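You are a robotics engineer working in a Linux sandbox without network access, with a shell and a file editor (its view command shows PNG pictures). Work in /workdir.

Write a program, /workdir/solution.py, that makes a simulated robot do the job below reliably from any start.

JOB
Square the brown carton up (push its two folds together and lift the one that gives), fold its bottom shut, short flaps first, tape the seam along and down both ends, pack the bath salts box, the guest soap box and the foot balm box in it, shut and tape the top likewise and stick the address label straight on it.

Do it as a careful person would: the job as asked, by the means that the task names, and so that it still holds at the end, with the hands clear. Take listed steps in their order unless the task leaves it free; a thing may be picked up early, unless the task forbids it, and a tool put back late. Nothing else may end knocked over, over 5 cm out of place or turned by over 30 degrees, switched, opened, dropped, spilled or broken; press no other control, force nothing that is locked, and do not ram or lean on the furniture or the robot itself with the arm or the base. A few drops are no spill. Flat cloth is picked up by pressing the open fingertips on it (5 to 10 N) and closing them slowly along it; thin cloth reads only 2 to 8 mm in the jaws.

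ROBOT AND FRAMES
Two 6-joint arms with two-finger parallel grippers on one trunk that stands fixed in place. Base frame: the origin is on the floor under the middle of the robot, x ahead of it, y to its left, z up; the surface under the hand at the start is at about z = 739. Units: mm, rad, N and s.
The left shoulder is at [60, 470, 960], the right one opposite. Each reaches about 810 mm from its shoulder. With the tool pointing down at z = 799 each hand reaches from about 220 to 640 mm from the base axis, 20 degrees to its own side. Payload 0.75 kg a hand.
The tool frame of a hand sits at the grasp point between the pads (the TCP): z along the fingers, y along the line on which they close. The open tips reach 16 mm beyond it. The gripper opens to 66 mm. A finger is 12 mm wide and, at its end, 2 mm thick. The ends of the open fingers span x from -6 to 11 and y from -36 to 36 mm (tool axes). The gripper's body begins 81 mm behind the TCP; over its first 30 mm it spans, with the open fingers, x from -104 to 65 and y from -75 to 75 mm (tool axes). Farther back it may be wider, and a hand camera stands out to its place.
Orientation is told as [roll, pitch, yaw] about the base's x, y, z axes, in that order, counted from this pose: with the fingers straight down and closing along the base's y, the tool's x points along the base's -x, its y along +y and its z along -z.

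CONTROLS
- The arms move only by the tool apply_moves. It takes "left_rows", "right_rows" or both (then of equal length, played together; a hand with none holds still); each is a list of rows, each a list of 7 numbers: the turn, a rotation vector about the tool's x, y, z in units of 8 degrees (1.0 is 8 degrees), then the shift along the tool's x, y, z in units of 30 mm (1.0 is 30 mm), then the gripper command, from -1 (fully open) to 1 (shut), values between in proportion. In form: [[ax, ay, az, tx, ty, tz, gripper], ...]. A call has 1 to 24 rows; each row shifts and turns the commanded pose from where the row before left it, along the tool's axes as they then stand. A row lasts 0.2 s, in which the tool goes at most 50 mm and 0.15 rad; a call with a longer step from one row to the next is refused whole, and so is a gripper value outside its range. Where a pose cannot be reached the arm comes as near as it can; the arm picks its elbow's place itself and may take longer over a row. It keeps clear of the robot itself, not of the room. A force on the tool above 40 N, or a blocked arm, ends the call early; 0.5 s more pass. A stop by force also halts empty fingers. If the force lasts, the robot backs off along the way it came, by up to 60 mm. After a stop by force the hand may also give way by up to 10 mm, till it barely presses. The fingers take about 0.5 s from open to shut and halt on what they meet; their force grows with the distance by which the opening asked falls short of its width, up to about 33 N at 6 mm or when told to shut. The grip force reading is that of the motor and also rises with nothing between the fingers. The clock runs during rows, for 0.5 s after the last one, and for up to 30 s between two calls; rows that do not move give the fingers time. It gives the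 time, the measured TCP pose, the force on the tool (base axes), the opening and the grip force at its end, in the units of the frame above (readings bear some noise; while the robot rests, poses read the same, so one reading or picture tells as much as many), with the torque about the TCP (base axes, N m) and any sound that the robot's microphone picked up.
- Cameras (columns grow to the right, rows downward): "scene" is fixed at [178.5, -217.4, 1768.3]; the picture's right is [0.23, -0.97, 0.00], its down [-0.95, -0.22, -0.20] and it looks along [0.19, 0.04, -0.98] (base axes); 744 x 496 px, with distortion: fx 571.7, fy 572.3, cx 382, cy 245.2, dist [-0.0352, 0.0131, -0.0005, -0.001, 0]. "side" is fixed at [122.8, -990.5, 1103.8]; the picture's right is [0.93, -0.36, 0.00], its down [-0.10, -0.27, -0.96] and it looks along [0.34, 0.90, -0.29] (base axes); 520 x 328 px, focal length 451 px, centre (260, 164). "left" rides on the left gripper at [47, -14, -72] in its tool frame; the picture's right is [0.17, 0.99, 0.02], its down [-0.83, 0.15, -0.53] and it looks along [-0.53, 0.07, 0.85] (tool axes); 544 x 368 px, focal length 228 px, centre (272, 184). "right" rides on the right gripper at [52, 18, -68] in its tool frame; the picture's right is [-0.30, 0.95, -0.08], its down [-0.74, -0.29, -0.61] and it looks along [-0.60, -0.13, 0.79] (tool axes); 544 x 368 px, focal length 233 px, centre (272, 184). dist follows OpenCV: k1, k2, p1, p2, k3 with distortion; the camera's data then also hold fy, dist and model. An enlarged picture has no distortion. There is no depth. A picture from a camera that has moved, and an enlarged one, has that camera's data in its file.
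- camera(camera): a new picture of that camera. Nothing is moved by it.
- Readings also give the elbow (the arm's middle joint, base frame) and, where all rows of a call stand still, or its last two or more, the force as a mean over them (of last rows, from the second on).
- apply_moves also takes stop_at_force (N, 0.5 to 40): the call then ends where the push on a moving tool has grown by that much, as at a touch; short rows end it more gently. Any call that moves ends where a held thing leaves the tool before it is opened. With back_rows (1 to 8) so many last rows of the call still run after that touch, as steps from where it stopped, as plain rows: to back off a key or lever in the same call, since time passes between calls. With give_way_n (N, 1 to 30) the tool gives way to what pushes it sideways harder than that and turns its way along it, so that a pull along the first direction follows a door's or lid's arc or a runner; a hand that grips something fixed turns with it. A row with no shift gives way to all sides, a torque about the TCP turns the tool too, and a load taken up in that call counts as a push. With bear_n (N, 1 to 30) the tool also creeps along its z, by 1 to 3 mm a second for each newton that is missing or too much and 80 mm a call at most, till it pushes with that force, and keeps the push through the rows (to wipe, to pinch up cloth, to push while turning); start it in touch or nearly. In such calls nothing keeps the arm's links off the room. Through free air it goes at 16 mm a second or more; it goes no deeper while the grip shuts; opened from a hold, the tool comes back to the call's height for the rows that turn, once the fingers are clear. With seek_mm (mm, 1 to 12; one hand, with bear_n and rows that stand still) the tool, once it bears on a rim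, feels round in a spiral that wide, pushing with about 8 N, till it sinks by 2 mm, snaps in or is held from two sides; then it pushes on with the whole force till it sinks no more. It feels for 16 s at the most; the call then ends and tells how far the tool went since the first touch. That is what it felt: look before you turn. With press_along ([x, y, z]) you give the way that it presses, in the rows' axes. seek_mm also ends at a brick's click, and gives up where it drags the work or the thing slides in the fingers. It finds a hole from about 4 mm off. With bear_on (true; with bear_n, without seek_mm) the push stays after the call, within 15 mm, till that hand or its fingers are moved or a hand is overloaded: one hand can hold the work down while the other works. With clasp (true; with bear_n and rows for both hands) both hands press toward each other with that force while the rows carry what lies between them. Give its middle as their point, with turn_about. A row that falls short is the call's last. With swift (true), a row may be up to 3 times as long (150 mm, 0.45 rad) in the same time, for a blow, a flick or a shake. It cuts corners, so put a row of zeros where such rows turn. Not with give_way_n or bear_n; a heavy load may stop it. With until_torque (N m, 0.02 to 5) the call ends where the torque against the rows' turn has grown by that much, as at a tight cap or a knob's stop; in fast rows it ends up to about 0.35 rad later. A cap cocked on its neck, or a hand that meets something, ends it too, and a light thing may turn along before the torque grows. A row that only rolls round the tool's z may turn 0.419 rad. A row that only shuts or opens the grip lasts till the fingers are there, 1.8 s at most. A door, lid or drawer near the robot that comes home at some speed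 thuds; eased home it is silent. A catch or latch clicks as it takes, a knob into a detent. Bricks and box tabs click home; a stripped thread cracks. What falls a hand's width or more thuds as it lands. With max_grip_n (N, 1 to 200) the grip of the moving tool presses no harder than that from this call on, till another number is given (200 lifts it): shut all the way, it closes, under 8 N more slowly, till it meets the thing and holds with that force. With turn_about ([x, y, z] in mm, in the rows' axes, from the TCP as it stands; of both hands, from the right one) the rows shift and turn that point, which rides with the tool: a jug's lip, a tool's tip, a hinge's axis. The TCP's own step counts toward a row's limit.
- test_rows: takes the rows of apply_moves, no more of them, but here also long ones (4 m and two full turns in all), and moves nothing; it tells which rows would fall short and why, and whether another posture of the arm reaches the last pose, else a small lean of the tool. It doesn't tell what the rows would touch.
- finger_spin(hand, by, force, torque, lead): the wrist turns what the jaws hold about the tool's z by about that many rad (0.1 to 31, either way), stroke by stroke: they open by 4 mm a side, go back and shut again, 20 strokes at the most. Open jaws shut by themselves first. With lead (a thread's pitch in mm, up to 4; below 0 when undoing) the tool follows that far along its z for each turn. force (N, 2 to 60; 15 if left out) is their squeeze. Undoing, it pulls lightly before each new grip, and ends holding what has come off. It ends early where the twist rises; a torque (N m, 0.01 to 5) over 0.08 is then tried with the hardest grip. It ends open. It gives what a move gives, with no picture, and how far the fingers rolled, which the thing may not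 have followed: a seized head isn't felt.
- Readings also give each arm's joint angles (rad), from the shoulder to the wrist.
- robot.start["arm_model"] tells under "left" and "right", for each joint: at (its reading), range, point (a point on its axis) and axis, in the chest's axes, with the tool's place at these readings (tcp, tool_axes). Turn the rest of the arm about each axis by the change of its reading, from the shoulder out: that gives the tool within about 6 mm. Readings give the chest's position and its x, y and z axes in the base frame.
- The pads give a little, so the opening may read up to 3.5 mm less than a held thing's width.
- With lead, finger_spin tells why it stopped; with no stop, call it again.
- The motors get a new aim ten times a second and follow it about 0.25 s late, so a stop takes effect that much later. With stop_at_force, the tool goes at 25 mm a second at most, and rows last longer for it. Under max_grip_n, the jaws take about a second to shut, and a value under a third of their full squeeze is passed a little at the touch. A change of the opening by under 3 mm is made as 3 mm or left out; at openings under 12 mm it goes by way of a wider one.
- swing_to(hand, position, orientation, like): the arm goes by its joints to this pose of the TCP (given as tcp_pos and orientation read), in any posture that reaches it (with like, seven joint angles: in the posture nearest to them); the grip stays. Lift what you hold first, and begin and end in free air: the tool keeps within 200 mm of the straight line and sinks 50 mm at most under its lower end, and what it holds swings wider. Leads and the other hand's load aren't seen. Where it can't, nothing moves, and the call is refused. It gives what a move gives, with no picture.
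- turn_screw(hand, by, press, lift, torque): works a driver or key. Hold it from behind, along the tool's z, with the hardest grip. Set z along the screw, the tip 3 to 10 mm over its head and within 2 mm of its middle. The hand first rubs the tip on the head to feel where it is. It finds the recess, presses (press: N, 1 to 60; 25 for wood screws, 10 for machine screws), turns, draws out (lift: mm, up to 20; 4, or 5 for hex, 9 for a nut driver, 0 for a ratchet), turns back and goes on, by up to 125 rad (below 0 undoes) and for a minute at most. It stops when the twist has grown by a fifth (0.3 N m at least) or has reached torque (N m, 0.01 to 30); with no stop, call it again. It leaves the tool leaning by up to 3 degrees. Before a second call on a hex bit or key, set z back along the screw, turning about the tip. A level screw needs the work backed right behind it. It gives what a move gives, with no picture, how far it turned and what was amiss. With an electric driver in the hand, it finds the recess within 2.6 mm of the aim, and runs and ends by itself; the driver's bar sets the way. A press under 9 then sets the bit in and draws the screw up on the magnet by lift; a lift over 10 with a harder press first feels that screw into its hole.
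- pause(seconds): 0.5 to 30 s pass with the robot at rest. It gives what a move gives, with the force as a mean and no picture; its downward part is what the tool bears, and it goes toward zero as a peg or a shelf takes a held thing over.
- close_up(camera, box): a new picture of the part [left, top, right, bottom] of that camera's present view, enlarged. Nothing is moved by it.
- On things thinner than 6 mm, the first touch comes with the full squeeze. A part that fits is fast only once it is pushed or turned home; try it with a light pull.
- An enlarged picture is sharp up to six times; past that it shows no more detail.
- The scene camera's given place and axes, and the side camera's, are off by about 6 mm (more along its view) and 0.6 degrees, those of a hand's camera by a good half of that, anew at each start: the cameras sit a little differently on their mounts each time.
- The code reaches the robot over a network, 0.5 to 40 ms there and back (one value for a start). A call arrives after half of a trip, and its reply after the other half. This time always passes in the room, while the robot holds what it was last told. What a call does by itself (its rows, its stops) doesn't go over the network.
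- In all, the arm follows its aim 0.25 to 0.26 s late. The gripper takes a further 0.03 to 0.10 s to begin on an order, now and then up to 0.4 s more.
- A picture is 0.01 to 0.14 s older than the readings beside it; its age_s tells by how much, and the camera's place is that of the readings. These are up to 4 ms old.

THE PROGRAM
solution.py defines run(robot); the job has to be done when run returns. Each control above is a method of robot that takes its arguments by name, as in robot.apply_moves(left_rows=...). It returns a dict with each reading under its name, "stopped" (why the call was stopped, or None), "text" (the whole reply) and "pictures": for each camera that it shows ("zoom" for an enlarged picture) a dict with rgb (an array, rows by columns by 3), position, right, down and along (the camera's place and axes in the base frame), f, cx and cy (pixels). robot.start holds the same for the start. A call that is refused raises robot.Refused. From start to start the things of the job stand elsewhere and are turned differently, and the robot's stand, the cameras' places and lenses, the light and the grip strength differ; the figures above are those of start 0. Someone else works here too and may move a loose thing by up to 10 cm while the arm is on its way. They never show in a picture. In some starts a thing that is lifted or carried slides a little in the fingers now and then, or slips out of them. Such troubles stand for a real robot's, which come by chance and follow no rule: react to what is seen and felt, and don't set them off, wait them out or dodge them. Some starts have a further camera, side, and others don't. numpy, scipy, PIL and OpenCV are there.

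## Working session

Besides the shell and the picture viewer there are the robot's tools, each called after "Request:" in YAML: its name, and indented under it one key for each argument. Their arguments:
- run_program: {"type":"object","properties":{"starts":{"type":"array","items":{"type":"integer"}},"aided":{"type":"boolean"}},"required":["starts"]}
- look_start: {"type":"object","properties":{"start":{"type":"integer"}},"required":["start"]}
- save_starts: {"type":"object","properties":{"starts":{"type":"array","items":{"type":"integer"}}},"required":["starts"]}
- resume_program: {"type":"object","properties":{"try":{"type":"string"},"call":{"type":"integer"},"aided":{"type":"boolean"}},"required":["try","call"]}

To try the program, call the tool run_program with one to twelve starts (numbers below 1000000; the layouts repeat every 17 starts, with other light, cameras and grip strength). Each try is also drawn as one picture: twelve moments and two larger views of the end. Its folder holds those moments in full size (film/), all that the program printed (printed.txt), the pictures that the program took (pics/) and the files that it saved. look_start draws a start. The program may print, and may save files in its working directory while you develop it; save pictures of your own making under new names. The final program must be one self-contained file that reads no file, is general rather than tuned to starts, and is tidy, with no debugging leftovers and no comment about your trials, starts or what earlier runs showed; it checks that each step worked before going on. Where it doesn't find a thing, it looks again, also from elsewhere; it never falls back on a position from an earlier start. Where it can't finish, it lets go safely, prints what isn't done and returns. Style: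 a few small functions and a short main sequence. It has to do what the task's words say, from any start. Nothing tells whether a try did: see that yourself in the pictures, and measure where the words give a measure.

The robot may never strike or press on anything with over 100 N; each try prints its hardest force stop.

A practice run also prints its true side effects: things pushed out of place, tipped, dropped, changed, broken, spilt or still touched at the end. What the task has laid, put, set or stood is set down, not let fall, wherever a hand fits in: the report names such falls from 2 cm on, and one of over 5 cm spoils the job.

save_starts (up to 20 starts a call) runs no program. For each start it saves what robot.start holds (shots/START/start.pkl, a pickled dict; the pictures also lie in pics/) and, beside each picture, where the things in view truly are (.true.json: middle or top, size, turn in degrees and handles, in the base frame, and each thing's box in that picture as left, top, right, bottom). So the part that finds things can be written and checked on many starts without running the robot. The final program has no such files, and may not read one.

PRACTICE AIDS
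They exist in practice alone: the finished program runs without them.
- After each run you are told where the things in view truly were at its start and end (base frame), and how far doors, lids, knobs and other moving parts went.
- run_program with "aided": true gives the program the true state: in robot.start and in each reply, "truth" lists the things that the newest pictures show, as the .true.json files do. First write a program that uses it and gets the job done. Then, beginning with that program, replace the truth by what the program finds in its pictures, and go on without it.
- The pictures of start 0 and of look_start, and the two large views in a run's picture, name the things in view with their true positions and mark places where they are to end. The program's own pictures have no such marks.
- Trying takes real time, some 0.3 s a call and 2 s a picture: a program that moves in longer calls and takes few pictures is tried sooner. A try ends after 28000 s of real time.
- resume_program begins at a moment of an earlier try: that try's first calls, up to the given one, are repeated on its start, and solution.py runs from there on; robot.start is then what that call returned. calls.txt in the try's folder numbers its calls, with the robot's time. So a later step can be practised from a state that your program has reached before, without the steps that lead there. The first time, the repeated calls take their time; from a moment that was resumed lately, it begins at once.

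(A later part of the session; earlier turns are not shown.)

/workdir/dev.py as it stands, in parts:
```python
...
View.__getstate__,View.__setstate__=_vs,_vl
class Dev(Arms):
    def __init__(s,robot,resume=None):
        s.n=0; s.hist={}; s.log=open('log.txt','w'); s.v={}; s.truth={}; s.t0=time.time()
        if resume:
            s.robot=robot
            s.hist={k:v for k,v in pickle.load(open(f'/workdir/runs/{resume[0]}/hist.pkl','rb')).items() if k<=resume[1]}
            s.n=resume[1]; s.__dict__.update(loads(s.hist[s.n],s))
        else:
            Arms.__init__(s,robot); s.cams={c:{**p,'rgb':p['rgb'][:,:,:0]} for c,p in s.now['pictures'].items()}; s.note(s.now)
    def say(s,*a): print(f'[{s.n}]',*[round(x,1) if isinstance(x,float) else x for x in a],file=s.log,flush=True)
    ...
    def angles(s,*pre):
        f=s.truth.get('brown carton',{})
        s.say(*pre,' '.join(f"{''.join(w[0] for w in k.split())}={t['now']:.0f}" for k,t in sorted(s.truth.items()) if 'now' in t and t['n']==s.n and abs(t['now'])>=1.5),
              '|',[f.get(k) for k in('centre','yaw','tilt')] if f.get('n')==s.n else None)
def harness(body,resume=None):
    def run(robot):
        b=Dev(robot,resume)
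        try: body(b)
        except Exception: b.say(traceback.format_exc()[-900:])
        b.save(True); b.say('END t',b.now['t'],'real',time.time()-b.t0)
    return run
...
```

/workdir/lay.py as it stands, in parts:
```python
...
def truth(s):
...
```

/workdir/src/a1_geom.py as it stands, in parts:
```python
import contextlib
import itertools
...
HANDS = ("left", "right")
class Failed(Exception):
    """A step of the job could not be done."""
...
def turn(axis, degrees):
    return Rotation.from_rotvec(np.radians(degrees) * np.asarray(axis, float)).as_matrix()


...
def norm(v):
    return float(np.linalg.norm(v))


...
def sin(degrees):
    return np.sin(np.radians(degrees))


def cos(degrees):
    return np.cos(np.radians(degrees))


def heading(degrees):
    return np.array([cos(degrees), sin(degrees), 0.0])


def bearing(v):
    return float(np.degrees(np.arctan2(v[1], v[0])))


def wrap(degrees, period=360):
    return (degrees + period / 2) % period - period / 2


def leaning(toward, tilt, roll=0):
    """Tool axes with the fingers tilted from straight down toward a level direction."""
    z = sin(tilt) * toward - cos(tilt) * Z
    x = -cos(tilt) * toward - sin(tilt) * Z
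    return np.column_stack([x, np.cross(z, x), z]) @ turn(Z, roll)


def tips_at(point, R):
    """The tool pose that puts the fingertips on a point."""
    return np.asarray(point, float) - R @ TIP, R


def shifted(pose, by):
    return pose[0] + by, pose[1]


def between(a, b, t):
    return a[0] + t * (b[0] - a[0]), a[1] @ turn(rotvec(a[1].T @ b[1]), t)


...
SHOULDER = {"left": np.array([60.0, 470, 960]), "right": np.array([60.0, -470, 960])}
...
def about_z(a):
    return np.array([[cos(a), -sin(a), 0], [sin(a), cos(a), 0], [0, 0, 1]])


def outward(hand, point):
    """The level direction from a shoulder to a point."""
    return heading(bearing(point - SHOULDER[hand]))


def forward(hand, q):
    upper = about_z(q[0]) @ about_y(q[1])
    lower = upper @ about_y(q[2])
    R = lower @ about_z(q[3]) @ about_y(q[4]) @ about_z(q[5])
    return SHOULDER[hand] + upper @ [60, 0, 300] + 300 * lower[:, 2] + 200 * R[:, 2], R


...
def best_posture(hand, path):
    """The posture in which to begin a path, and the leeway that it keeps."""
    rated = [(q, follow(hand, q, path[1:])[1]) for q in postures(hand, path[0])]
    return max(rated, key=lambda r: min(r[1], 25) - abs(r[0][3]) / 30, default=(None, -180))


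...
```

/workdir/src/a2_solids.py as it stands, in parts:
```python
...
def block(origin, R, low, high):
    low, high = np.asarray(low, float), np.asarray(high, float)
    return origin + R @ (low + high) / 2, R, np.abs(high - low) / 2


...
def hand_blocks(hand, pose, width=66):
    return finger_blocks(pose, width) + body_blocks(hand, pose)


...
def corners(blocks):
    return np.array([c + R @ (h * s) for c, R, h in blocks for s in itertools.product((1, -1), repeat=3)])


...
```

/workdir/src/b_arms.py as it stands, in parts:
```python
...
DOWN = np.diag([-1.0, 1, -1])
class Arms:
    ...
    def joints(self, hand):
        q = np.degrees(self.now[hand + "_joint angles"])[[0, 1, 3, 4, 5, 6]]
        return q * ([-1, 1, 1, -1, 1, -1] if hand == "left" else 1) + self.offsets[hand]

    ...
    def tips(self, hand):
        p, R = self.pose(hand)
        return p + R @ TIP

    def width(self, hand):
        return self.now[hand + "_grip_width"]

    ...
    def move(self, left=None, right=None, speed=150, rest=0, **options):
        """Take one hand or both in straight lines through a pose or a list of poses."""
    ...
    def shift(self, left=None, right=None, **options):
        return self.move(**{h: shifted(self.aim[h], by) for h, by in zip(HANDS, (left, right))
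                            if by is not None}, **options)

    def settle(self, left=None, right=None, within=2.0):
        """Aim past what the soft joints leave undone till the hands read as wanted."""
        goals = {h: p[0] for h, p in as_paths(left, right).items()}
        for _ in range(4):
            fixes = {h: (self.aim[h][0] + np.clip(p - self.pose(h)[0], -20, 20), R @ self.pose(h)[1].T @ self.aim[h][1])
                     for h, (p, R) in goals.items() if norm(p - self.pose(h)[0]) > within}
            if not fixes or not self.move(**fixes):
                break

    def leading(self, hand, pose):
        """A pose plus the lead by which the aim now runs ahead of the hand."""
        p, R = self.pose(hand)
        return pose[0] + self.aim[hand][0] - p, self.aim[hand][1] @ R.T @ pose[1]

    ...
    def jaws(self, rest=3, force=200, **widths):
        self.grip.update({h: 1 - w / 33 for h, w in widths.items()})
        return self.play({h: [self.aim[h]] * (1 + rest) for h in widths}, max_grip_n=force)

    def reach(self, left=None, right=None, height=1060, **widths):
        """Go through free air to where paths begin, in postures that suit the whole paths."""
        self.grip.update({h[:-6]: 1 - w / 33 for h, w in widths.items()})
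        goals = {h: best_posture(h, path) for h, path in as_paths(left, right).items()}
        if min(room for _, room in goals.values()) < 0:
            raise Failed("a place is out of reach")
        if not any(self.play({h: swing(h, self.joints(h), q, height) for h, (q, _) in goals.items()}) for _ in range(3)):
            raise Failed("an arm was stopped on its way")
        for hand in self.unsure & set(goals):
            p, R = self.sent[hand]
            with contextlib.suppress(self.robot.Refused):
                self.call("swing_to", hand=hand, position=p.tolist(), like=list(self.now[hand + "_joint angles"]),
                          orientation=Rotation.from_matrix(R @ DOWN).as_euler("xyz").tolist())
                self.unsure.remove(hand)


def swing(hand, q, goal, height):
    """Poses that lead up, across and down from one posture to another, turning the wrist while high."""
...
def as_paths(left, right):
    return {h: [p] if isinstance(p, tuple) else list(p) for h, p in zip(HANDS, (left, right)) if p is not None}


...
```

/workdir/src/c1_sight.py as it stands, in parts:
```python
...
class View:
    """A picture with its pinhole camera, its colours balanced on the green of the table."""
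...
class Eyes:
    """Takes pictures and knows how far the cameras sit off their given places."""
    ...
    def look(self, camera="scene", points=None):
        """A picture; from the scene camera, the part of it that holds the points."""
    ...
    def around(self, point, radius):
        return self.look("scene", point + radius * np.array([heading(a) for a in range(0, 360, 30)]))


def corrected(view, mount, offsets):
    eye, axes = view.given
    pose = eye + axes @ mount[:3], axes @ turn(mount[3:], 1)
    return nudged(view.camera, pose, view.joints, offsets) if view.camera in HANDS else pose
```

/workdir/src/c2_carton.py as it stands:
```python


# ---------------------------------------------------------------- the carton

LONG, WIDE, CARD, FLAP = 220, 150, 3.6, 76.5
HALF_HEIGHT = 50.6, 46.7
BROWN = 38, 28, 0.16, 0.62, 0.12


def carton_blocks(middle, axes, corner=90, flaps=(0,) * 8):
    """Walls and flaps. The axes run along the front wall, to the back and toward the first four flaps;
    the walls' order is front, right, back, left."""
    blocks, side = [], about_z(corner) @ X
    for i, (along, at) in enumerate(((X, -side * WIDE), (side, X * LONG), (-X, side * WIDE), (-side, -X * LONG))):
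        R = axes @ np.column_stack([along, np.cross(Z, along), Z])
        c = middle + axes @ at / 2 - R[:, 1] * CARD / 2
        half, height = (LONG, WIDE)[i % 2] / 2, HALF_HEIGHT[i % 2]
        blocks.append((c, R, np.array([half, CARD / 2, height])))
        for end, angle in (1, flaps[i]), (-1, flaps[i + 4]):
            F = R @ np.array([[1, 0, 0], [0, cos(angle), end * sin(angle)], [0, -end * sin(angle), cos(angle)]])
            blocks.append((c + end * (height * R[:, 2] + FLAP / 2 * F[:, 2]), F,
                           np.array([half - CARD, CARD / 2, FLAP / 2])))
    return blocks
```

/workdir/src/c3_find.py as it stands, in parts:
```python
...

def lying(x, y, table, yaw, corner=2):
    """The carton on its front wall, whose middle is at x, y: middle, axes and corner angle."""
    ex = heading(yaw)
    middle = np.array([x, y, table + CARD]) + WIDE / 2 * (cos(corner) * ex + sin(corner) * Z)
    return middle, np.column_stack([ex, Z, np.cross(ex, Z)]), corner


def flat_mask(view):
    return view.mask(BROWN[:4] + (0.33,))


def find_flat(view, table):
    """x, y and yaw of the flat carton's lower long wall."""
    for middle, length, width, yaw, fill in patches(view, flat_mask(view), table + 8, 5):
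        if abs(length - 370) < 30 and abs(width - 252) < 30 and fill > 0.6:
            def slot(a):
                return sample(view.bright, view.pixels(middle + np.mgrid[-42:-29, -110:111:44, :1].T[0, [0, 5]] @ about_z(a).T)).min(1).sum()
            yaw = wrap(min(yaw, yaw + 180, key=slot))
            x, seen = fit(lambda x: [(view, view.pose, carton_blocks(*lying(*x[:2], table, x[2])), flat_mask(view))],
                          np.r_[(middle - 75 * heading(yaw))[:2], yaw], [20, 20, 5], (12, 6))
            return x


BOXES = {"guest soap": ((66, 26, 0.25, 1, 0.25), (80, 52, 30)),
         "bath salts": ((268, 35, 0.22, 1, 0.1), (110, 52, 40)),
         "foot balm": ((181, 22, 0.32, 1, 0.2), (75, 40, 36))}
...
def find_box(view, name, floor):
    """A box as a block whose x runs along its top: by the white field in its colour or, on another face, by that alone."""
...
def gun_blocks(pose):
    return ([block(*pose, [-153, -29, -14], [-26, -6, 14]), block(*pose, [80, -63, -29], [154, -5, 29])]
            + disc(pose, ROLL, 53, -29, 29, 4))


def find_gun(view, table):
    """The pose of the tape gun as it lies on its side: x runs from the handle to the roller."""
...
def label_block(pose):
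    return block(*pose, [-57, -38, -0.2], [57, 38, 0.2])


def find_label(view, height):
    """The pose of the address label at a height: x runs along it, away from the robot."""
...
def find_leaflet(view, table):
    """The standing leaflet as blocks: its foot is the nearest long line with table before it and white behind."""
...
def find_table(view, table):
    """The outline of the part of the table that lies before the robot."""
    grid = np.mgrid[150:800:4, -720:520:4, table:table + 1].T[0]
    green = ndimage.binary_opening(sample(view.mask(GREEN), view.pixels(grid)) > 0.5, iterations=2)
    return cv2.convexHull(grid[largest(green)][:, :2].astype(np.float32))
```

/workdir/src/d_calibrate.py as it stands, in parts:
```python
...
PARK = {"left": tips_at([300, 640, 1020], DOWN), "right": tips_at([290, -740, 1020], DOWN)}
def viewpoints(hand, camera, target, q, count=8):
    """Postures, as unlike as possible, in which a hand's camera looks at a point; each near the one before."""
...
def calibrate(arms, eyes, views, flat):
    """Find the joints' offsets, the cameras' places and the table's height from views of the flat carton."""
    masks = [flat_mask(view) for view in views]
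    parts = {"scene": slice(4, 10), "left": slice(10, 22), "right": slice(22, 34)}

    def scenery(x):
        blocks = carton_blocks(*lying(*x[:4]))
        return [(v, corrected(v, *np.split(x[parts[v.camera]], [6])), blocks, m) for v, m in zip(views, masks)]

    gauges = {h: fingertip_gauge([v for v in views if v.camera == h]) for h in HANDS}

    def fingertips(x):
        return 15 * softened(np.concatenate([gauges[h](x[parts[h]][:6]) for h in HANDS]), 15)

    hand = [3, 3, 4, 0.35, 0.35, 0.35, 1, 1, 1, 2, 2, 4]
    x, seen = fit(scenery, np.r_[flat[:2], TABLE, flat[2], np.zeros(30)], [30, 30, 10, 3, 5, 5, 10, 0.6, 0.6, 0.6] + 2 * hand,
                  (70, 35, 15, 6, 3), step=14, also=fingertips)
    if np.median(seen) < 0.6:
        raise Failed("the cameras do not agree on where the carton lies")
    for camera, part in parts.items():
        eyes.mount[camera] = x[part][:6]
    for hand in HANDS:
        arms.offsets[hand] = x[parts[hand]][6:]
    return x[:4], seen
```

```bash
cd /workdir && python3 - <<'E'
s=open('/workdir/src/b_arms.py').read()
a=s.index("    def settle("); e=s.index("    def leading(")
s=s[:a]+'''    def settle(self, left=None, right=None, within=2.0, pressing=np.zeros(3)):
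        """Aim past what the soft joints leave undone till the hands are as wanted, but for the way they press."""
        goals = {h: p[0] for h, p in as_paths(left, right).items()}
        for _ in range(4):
            lags = {h: (np.eye(3) - np.outer(pressing, pressing)) @ (p - self.pose(h)[0]) for h, (p, _) in goals.items()}
            fixes = {h: (self.aim[h][0] + np.clip(lag, -20, 20), goals[h][1] @ self.pose(h)[1].T @ self.aim[h][1])
                     for h, lag in lags.items() if norm(lag) > within}
            if not fixes or not self.move(**fixes):
                break

    def arrive(self, left=None, right=None, within=2.0, **options):
        """Move, and settle on the last poses."""
        if not self.move(left, right, **options):
            raise Failed("an arm was stopped on its way")
        self.settle(**{h: path[-1] for h, path in as_paths(left, right).items()}, within=within)

'''+s[e:]
s=s.replace("swing(h, self.joints(h), q, height) for h","swing(h, self.joints(h), q, height) + [forward(h, q)] * 2\n                               for h")
open('/workdir/src/b_arms.py','w').write(s)
s=open('/workdir/src/c2_carton.py').read()
s=s[:s.index("def carton_blocks")]+'''class Carton(collections.namedtuple("Carton", "middle axes corner flaps", defaults=[90, (0,) * 8])):
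    """The axes run along the front wall, to the back and toward the first four flaps.
    Walls and flaps go in the order front, right, back, left."""

    @property
    def yaw(self):
        return bearing(self.axes[:, 0])

    def at(self, *place):
        return self.middle + self.axes @ place

    def blocks(self):
        blocks, side = [], about_z(self.corner) @ X
        for i, (along, at) in enumerate(((X, -side * WIDE), (side, X * LONG), (-X, side * WIDE), (-side, -X * LONG))):
            R = self.axes @ np.array([[along[0], -along[1], 0], [along[1], along[0], 0], Z])
            c = self.at(*at / 2) - R[:, 1] * CARD / 2
            half, height = (LONG, WIDE)[i % 2] / 2, HALF_HEIGHT[i % 2]
            blocks.append((c, R, np.array([half, CARD / 2, height])))
            for end, angle in (1, self.flaps[i]), (-1, self.flaps[i + 4]):
                F = R @ np.array([X, [0, cos(angle), end * sin(angle)], [0, -end * sin(angle), cos(angle)]])
                blocks.append((c + end * (height * R[:, 2] + FLAP / 2 * F[:, 2]), F,
                               np.array([half - CARD, CARD / 2, FLAP / 2])))
        return blocks


def lying(x, y, table, yaw, corner=2):
    """The carton on its front wall, whose middle is at x, y."""
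    ex = heading(yaw)
    middle = np.array([x, y, table + CARD]) + WIDE / 2 * (cos(corner) * ex + sin(corner) * Z)
    return Carton(middle, np.column_stack([ex, Z, np.cross(ex, Z)]), corner)
'''
open('/workdir/src/c2_carton.py','w').write(s)
import re
s=open('/workdir/src/c3_find.py').read()
a=s.index("def lying("); e=s.index("def flat_mask"); s=s[:a]+s[e:]
s=s.replace("carton_blocks(*lying(*x[:2], table, x[2]))","lying(*x[:2], table, x[2]).blocks()")
open('/workdir/src/c3_find.py','w').write(s)
s=open('/workdir/src/d_calibrate.py').read().replace("carton_blocks(*lying(*x[:4]))","lying(*x[:4]).blocks()").replace("    return x[:4], seen","    return x[[0, 1, 3]], x[2]")
open('/workdir/src/d_calibrate.py','w').write(s)
s=open('/workdir/src/a1_geom.py').read().replace("import contextlib","import collections\nimport contextlib"); open('/workdir/src/a1_geom.py','w').write(s)
s=open('/workdir/dev.py').read().replace("class Dev(Arms)","class Dev(Cell)").replace("Arms.__init__(s,robot)","Cell.__init__(s,robot)")
open('/workdir/dev.py','w').write(s)
E
cat > src/e_cell.py <<'E'


# ---------------------------------------------------------------- the robot at its table

def best(options, margins, enough, what):
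    """The first option whose margins (mm or degrees) are all enough, else the one with the widest."""
    widest, choice = -np.inf, None
    for option in options:
        least = np.inf
        for margin in margins(option):
            least = min(least, margin)
            if least <= widest:
                break
        if least > widest:
            widest, choice = least, option
        if widest >= enough:
            break
    if widest < -5:
        raise Failed(f"there is no room to {what}")
    return choice


class Cell(Arms):
    """The arms, their eyes and what has been seen."""

    def __init__(self, robot):
        super().__init__(robot)
        self.eyes, self.table, self.outline = Eyes(self), TABLE, None
        self.flat = self.carton = self.gun = self.label = self.workplace = None
        self.solids = {"trunk": TRUNK}

    def obstacles(self, *but):
        return [b for name, blocks in self.solids.items() if name not in but for b in blocks]

    def on_table(self, point):
        return cv2.pointPolygonTest(self.outline, (float(point[0]), float(point[1])), True)

    def margins(self, hand, path, obstacles, width=66):
        """The room that a hand has on a path: in its joints, to the obstacles and over the table."""
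        yield best_posture(hand, path)[1] + 5
        for pose in path:
            blocks = hand_blocks(hand, pose, width)
            yield min(gap(blocks, obstacles), min(c[2] - np.abs(R[2]) @ h for c, R, h in blocks[8:]) - self.table)

    def park(self, *hands):
        self.reach(**{h: PARK[h] for h in hands or HANDS})

    def seek(self, what, finder, near, radius):
        """Look for a thing; failing that, again with the arms out of the way, then with the hands' cameras."""
        found = finder(self.eyes.around(near, radius))
        if found is None:
            self.park()
            found = finder(self.eyes.look())
        for hand, y in ("left", 300), ("left", 50), ("right", -250), ("right", -550):
            if found is None:
                self.reach(**{hand: tips_at([330, y, 1080], DOWN)})
                found = finder(self.eyes.look(hand))
                self.park(hand)
        if found is None:
            raise Failed(f"the {what} is not to be seen")
        return found

    def see_box(self, name):
        self.solids[name] = [self.seek(name + " box", lambda v: find_box(v, name, self.table), self.solids[name][0][0], 200)]
        return self.solids[name][0]

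    def see_gun(self, near, radius):
        self.gun = self.seek("tape gun", lambda v: find_gun(v, self.table), near, radius)
        self.solids["gun"] = gun_blocks(self.gun)

    def see_label(self, near, radius):
        self.label = self.seek("address label", lambda v: find_label(v, self.table + 75), near, radius)
        self.solids["feeder"] = [block(*self.label, [-33, -60, -75], [85, 60, 0]), label_block(self.label)]


def survey(cell):
    """Calibrate arms and cameras on the flat carton, then find everything else."""
    cameras = {h: (R.T @ (eye - p), R.T @ axes) for h in HANDS
               for (p, R), (eye, axes) in [(cell.pose(h), View(cell.robot.start["pictures"][h], 1).pose)]}
    cell.park()
    whole = cell.eyes.look()
    flat = cell.seek("flat carton", lambda v: find_flat(v, TABLE), np.array([450, -230, TABLE]), 380)
    middle = lying(*flat[:2], TABLE, flat[2]).middle
    views = [cell.eyes.around(middle, 250)]
    for hand in HANDS:
        for q in viewpoints(hand, cameras[hand], middle, cell.joints(hand)):
            cell.reach(**{hand: forward(hand, q)}, height=980)
            views.append(cell.eyes.look(hand))
        cell.park(hand)
    cell.flat, cell.table = calibrate(cell, cell.eyes, views, flat)
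    whole.pose = corrected(whole, cell.eyes.mount["scene"], None)
    cell.outline, cell.solids["leaflet"] = find_table(whole, cell.table), find_leaflet(whole, cell.table)
    cell.see_gun(np.array([520, -520, cell.table]), 360)
    cell.see_label(np.array([560, 120, cell.table]), 300)
    for name in BOXES:
        cell.solids[name] = [cell.seek(name + " box", lambda v: find_box(v, name, cell.table), np.array([450, 130, cell.table]), 320)]
E
cat > src/f_boxes.py <<'E'


# ---------------------------------------------------------------- moving the boxes

BOX_GRIP = 8


def box_grasp(box, tilt, roll, side=0):
    """Fingers across a box, leaning along it by tilt and sideways by side."""
    middle, R, half = box
    return tips_at(middle + (half[2] - 20) * Z, turn(R[:, 0], side) @ leaning(R[:, 0], tilt, roll))


def carried(pose, old, new):
    """Where a pose gets to that rides along with a thing."""
    R = new[1] @ old[1].T
    return new[0] + R @ (pose[0] - old[0]), R @ pose[1]


def grasps(box):
    return [box_grasp(box, tilt, roll, side) for side in (0, 10, -10, 18, -18) for tilt in (0, 15, -15, 30, -30) for roll in (0, 180)]


def pick_box(cell, hand, name, plan):
    """Lift a box. plan(box) gives the hand's path, from the grasp on; the path that was used is returned."""
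    box = cell.see_box(name)
    for _ in range(5):
        path = plan(box)
        above = shifted(path[0], 70 * Z)
        cell.reach(**{hand: [above, path[0]], hand + "_width": 66}, height=980)
        seen = find_box(cell.eyes.look(hand), name, cell.table)
        if seen is None or norm(seen[0] - box[0]) > 15:
            cell.park(hand)
            box, before = cell.see_box(name), box
            if seen is not None or norm(box[0] - before[0]) > 4:
                continue
            cell.reach(**{hand: [above, path[0]]}, height=980)
            seen = before
        turned = about_z(wrap(bearing(seen[1][:, 0]) - bearing(box[1][:, 0]), 180)) @ box[1]
        grasp = carried(path[0], box, (seen[0], turned))
        cell.arrive(**{hand: shifted(grasp, 32 * Z)})
        cell.arrive(**{hand: grasp}, speed=80)
        cell.jaws(force=BOX_GRIP, rest=5, **{hand: 0})
        cell.shift(**{hand: 110 * Z})
        if cell.width(hand) > 1.5 * box[2][1]:
            cell.solids[name] = []
            return path
        cell.jaws(**{hand: 66})
        cell.park(hand)
        box = cell.see_box(name)
    raise Failed(f"the {name} box could not be picked up")


def lower_box(cell, hand, pose):
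    """Set a held box down where the hand has this pose, and let go."""
    cell.arrive(**{hand: shifted(pose, 14 * Z)}, within=3)
    for _ in range(3):
        height = cell.pose(hand)[0][2]
        cell.shift(**{hand: -min(height - pose[0][2] + 5, 16) * Z}, speed=40)
        if cell.pose(hand)[0][2] < pose[0][2] + 1 or height - cell.pose(hand)[0][2] < 1:
            break
    cell.jaws(**{hand: 66})


def move_box(cell, name, spots, keep_clear, also=lambda spot: ()):
    """Carry a box with the left hand to the best of some places (x, y, yaw)."""
    others, chosen = cell.obstacles(name), {}

    def plan(box):
        def place_margins(spot):
            yield min(map(cell.on_table, corners([spot])))
            yield gap([spot], others + keep_clear) - 15
            yield from also(spot)
            yield from cell.margins("left", [shifted(carried(grasp, box, spot), h * Z) for h in (110, 0)], others)

        grasp = best(grasps(box), lambda g: cell.margins("left", [shifted(g, 110 * Z), g], others), 10, f"grasp the {name} box")
        chosen["spot"] = best(((np.array([x, y, box[0][2]]), about_z(yaw), box[2]) for x, y, yaw in spots),
                              place_margins, 12, f"put the {name} box")
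        return [grasp, carried(grasp, box, chosen["spot"])]

    place = pick_box(cell, "left", name, plan)[1]
    cell.reach([shifted(place, 110 * Z), place], height=900)
    lower_box(cell, "left", place)
    cell.shift(90 * Z)
    cell.solids[name] = [chosen["spot"]]


def clear_boxes(cell, needed):
    """Set aside the boxes that stand where room is needed."""
    spots = sorted(itertools.product(range(260, 600, 20), range(120, 460, 20), range(0, 360, 45)),
                   key=lambda s: np.hypot(s[0] - 380, s[1] - 300))
    for name in sorted(BOXES, key=lambda name: -cell.solids[name][0][0][1]):
        for _ in range(3):
            if gap(cell.solids[name], needed) < 15:
                move_box(cell, name, spots, needed)
E
cat > src/g_square.py <<'E'


# ---------------------------------------------------------------- squaring the carton up

def flat_frame(cell, flat):
    return np.array([*flat[:2], cell.table]), about_z(flat[2])


def pin_pose(frame, inward=0, height=0):
    """Left fingertips on the strip by which the lower near flap sticks out from under the upper one."""
    return tips_at(frame[0] + frame[1] @ [-15, inward - 125, height], frame[1] @ leaning(heading(68), 45, -90))


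def fold_pose(frame, angle, out=0):
    """Right fingers against the fold that gives, as it rises on its arc."""
    dx, dz, tilt = (np.interp(angle, [0, 45], v) for v in ([-20, -12], [5, -12], [8, 5]))
    place = [LONG / 2 + WIDE * cos(angle) + dx + out, -8, WIDE * sin(angle) + dz]
    return tips_at(frame[0] + frame[1] @ place, frame[1] @ leaning(-X, tilt))


def wall_pinch(carton, roll):
    """Fingers through the near opening, deep over the upper wall."""
    top = carton.at(WIDE / 2 * cos(carton.corner), WIDE / 2 * sin(carton.corner) + CARD / 2, 53)
    return top, leaning(-carton.axes[:, 2], 90, roll)


def drag_poses(frame):
    """Both hands' fingertips on the flat carton, far apart."""
    points = [frame[0] + frame[1] @ [x, 0, 9] for x in (-88, 130)]
    return [tips_at(p, leaning(outward(h, p), np.interp(norm((p - SHOULDER[h])[:2]), [490, 740], [0, 52]), roll))
            for h, p, roll in zip(HANDS, points, (0, 0))]


def squaring_sweep(cell, flat):
    return [b for corner in (2, 70, 112, 135) for b in lying(*flat[:2], cell.table, flat[2], corner).blocks()]


def squaring_spot(cell):
    """Where the flat carton has to lie for both hands to get at it; where it is, if that will do."""
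    fixed = cell.obstacles(*BOXES)

    def margins(flat):
        frame, tube = flat_frame(cell, flat), lying(*flat[:2], cell.table, flat[2], 85)
        yield cell.on_table(frame[0] + frame[1] @ [-15, -125, 0])
        yield gap([block(*frame, [-110, -127, 0], [260, 127, 14])], fixed) + 10 * (flat is cell.flat)
        yield from cell.margins("left", [pin_pose(frame)], fixed, 0)
        yield from cell.margins("right", [fold_pose(frame, 0, 38)] + [fold_pose(frame, a) for a in (45, 90, 160)], fixed)
        pinch = wall_pinch(tube, 90)
        yield gap(hand_blocks("right", shifted(pinch, 100 * tube.axes[:, 2])), fixed)
        yield gap(squaring_sweep(cell, flat), fixed)

    spots = sorted(map(np.array, itertools.product(range(400, 521, 10), range(-230, -40, 10), range(-110, -59, 5))),
                   key=lambda f: norm((f - cell.flat) * [1, 1, 3]))
    return best([cell.flat] + spots, margins, 16, "open the carton")


def see_lying(cell, angles, view=None):
    """Find the carton again as it lies on its front wall, opened by about one of some angles."""
    view = view or cell.eyes.around(lying(*cell.flat[:2], cell.table, cell.flat[2], 45).middle, 290)
    mask = view.mask(BROWN)
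    x, seen = max((fit(lambda x: [(view, view.pose, lying(*x[:2], cell.table, *x[2:]).blocks(), mask)],
                       [*cell.flat, angle], [30, 30, 8, 20 if angle > 2 else 0.1], (30, 12, 5)) for angle in angles),
                  key=lambda result: result[1][0])
    if seen[0] < 0.5:
        return None
    cell.flat, cell.carton = x[:3], lying(*x[:2], cell.table, *x[2:])
    return cell.carton


def slide_flat(cell):
    """Make room, and draw the flat carton under two fingertips to where it can be opened."""
    goal = squaring_spot(cell)
    for _ in range(4):
        frames = [flat_frame(cell, flat) for flat in np.linspace(cell.flat, goal, 5)]
        clear_boxes(cell, squaring_sweep(cell, goal) + hand_blocks("left", pin_pose(frames[-1]))
                    + [block(*f, [-120, -135, 0], [260, 135, 60]) for f in frames] + working_room(cell))
        if norm((goal - cell.flat) * [1, 1, 3]) < 12:
            return
        paths = list(zip(*map(drag_poses, frames)))
        cell.reach(*([shifted(p[0], 40 * Z), *p] for p in paths), height=950, left_width=0, right_width=0)
        cell.arrive(*(shifted(p[0], 12 * Z) for p in paths), within=4)
        cell.move(*([shifted(pose, -16 * Z) for pose in p] for p in paths), speed=70)
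        cell.settle(*(p[-1] for p in paths), within=4, pressing=Z)
        cell.shift(70 * Z, 70 * Z)
        if see_lying(cell, [2]) is None:
            cell.flat = cell.seek("flat carton", lambda v: find_flat(v, cell.table), frames[-1][0], 380)
    raise Failed("the flat carton would not slide")


def pin_ledge(cell, frame):
    """Feel for the lower flap's edge by the height at which the fingertips come to rest, and press on it."""
    def probe(inward):
        cell.move([shifted(cell.aim["left"], 22 * Z), pin_pose(frame, inward - 10, 22), pin_pose(frame, inward, 22),
                   pin_pose(frame, inward, 8), pin_pose(frame, inward, -2), pin_pose(frame, inward, -10)])
        cell.say("probe", inward, frame[1].T @ (cell.tips("left") - frame[0]))  # DEV
        return cell.tips("left")[2]

    bare, inward = probe(-13), -2
    for _ in range(10):
        height = probe(inward) - bare
        if 1.8 < height < 5.5:
            return cell.shift(-8 * Z, speed=30)
        inward += 3 if height <= 1.8 else -2
    raise Failed("the edge of the carton's lower flap was not found")


def square_up(cell):
    """Hold the carton on its left, push the right fold toward the left one and lift it, past square so that it stays."""
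    for _ in range(4):
        slide_flat(cell)
        frame = flat_frame(cell, cell.flat)
        begin = fold_pose(frame, 0, 38)
        cell.reach([pin_pose(frame, -10, 50), pin_pose(frame)], [shifted(begin, 70 * Z), begin, fold_pose(frame, 160)],
                   height=950, left_width=0, right_width=66)
        if see_lying(cell, [2]) is None or norm(cell.flat[:2] - frame[0][:2]) > 10:
            cell.flat = cell.seek("flat carton", lambda v: find_flat(v, cell.table), frame[0], 380)
            continue
        pin_ledge(cell, frame)
        cell.arrive(right=shifted(begin, 8 * Z))
        cell.move(right=[shifted(begin, -10 * Z), begin] + [fold_pose(frame, a) for a in (0, 15, 30, 45)], speed=60)
        opened = see_lying(cell, [2, 40])
        cell.angles("at 45", opened and opened.corner)  # DEV
        if opened and opened.corner > 20:
            cell.move(right=[fold_pose(frame, a) for a in range(57, 166, 12)], speed=70, rest=30)
            cell.angles("over")  # DEV
            cell.move(right=[fold_pose(frame, a) for a in range(150, 70, -12)] + [fold_pose(frame, 75, 50)], speed=50)
        cell.shift(frame[1] @ [0, -30, 70], frame[1] @ [15, 0, 70])
        cell.park("left")
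        if see_lying(cell, [2, 60, 85]) and cell.carton.corner > 50:
            return
    raise Failed("the carton would not open")


def stand_up(cell):
    """Take the open tube by its upper wall and stand it at the workplace with its bottom flaps up."""
    tube, others = cell.carton, cell.obstacles()
    goal = standing(cell, *cell.workplace, corner=tube.corner)

    def path(roll):
        pinch, poses = wall_pinch(tube, roll), []
        for t, lift in (0, 0), (0.08, 35), (0.3, 62), (0.5, 68), (0.75, 55), (1, 25), (1, 0):
            poses.append(carried(pinch, tube, shifted(between(tube, goal, t), lift * Z)))
        return [shifted(pinch, 100 * tube.axes[:, 2])] + poses

    way = best(map(path, (90, -90)), lambda p: cell.margins("right", p, others), 20, "stand the carton up")
    cell.reach(right=[shifted(way[0], 60 * Z)] + way, right_width=50)
    cell.arrive(right=way[0])
    cell.move(right=cell.leading("right", way[1]), speed=100)
    cell.settle(right=way[1])
    cell.jaws(right=0)
    cell.angles("pinched", cell.width("right"))  # DEV
    cell.arrive(right=way[2:-1], speed=120, within=3)
    cell.shift(right=-27 * Z, speed=40)
    cell.jaws(right=50)
    cell.shift(right=120 * Z)
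    cell.carton = goal


def standing(cell, x, y, yaw, corner=90, flaps=(0,) * 8):
    """The carton on its open lower flaps or, once these are shut, on its bottom."""
    height = HALF_HEIGHT[0] + (CARD / 2 if flaps[4] else FLAP)
    return Carton(np.array([x, y, cell.table + height]), about_z(yaw), corner, tuple(flaps))


def working_room(cell):
    return [block(*standing(cell, *cell.workplace)[:2], [-170, -110, -130], [170, 110, 130])]
E
cat > solution.py <<'E'
import sys; sys.path.insert(0,'/workdir')
from dev import *
def body(b):
    survey(b); b.workplace=(405,-170,-40); b.angles('surveyed',b.flat,b.table)
    square_up(b); b.angles('squared',b.flat,b.carton.corner)
    stand_up(b); b.park(); b.eyes.around(b.carton.middle,220); b.angles('stood')
run=harness(body)
E
cat > w/plan1.py <<'E'
import sys; sys.path.insert(0,'/workdir')
from dev import *
import lay
GUN={0:(458,-566,3),1:(477,-505,19),3:(576,-534,-19),4:(439,-536,-44),8:(737,-369,-11),10:(428,-641,-37),13:(508,-493,-38)}
def fake(s):
    st=pickle.load(open(f'/workdir/shots/{s}/start.pkl','rb')); T={**lay.truth(s+17),**lay.truth(s)}
    class R: start=st
    c=Cell(R); t=T['brown carton']; c.table=t['centre'][2]-2; c.flat=np.array([*t['centre'][:2],t['yaw']]); V=[View(pickle.load(open(f'/workdir/shots/{k}/start.pkl','rb'))['pictures']['scene']) for k in(s,s+17)]
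    for v in V: v.hiding=[]
    c.outline=cv2.convexHull(np.vstack([find_table(v,c.table) for v in V])); c.solids['leaflet']=find_leaflet(V[0],c.table) or find_leaflet(V[1],c.table)
    g=T.get('red tape gun'); g=(*g['centre'][:2],g['yaw']) if g else GUN.get(s)
    c.gun=(np.array([*g[:2],c.table+29]),about_z(g[2])) if g else find_gun(V[0],c.table) or find_gun(V[1],c.table); c.solids['gun']=gun_blocks(c.gun)
    l=T['address label']; c.label=np.array(l['centre']),about_z(l['yaw']+90); c.solids['feeder']=[block(*c.label,[-33,-60,-75],[85,60,0]),label_block(c.label)]
    for k in BOXES: x=T[k+' box']; c.solids[k]=[(np.array(x['centre']),about_z(x['yaw']),np.array(x['size'])/2)]
    del c.robot; c.now={k:v for k,v in st.items() if k!='pictures'}; return c
if not os.path.exists('/workdir/w/cells.pkl'): pickle.dump([fake(s) for s in range(17)],open('/workdir/w/cells.pkl','wb'))
CELLS=pickle.load(open('/workdir/w/cells.pkl','rb'))
import dev
_best=dev.best
def loud(options,margins,enough,what):
    try: c=_best(options,margins,enough,what)
    except Failed: dev.LAST='NONE'; raise
    m=list(margins(c)); dev.LAST='%.0f@%d'%(min(m),np.argmin(m)); return c
dev.best=loud
if __name__=='__main__':
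  for s,c in enumerate(CELLS):
    t=time.time(); g=squaring_spot(c); print(s,c.flat,g,dev.LAST,'%.1fs'%(time.time()-t),'gun',c.gun[0][:2].round(),round(bearing(c.gun[1][:,0])),'edge',round(c.on_table([400,-170])))
E
python3 w/plan1.py
```

```text
0 [ 380. -240.  -55.] [ 450 -210 -105] 7@1 2.4s gun [ 458. -566.] 3 edge 124
1 [ 407. -114.  -80.] [ 460 -130 -100] 9@9 4.4s gun [ 477. -505.] 19 edge 153
2 [ 388. -163. -116.] [ 430 -150 -110] 4@3 4.3s gun [ 371. -536.] 29 edge 141
3 [ 444. -147.  -68.] [ 470 -150  -95] 13@3 1.7s gun [ 576. -534.] -19 edge 127Traceback (most recent call last):
  File "/workdir/w/plan1.py", line 27, in <module>
    t=time.time(); g=squaring_spot(c); print(s,c.flat,g,dev.LAST,'%.1fs'%(time.time()-t),'gun',c.gun[0][:2].round(),round(bearing(c.gun[1][:,0])),'edge',round(c.on_table([400,-170])))
                     ~~~~~~~~~~~~~^^^
  File "/workdir/src/g_square.py", line 54, in squaring_spot
    return best([cell.flat] + spots, margins, 16, "open the carton")
  File "/workdir/w/plan1.py", line 21, in loud
    try: c=_best(options,margins,enough,what)
           ~~~~~^^^^^^^^^^^^^^^^^^^^^^^^^^^^^
  File "/workdir/src/e_cell.py", line 19, in best
    raise Failed(f"there is no room to {what}")
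dev.Failed: there is no room to open the carton
```

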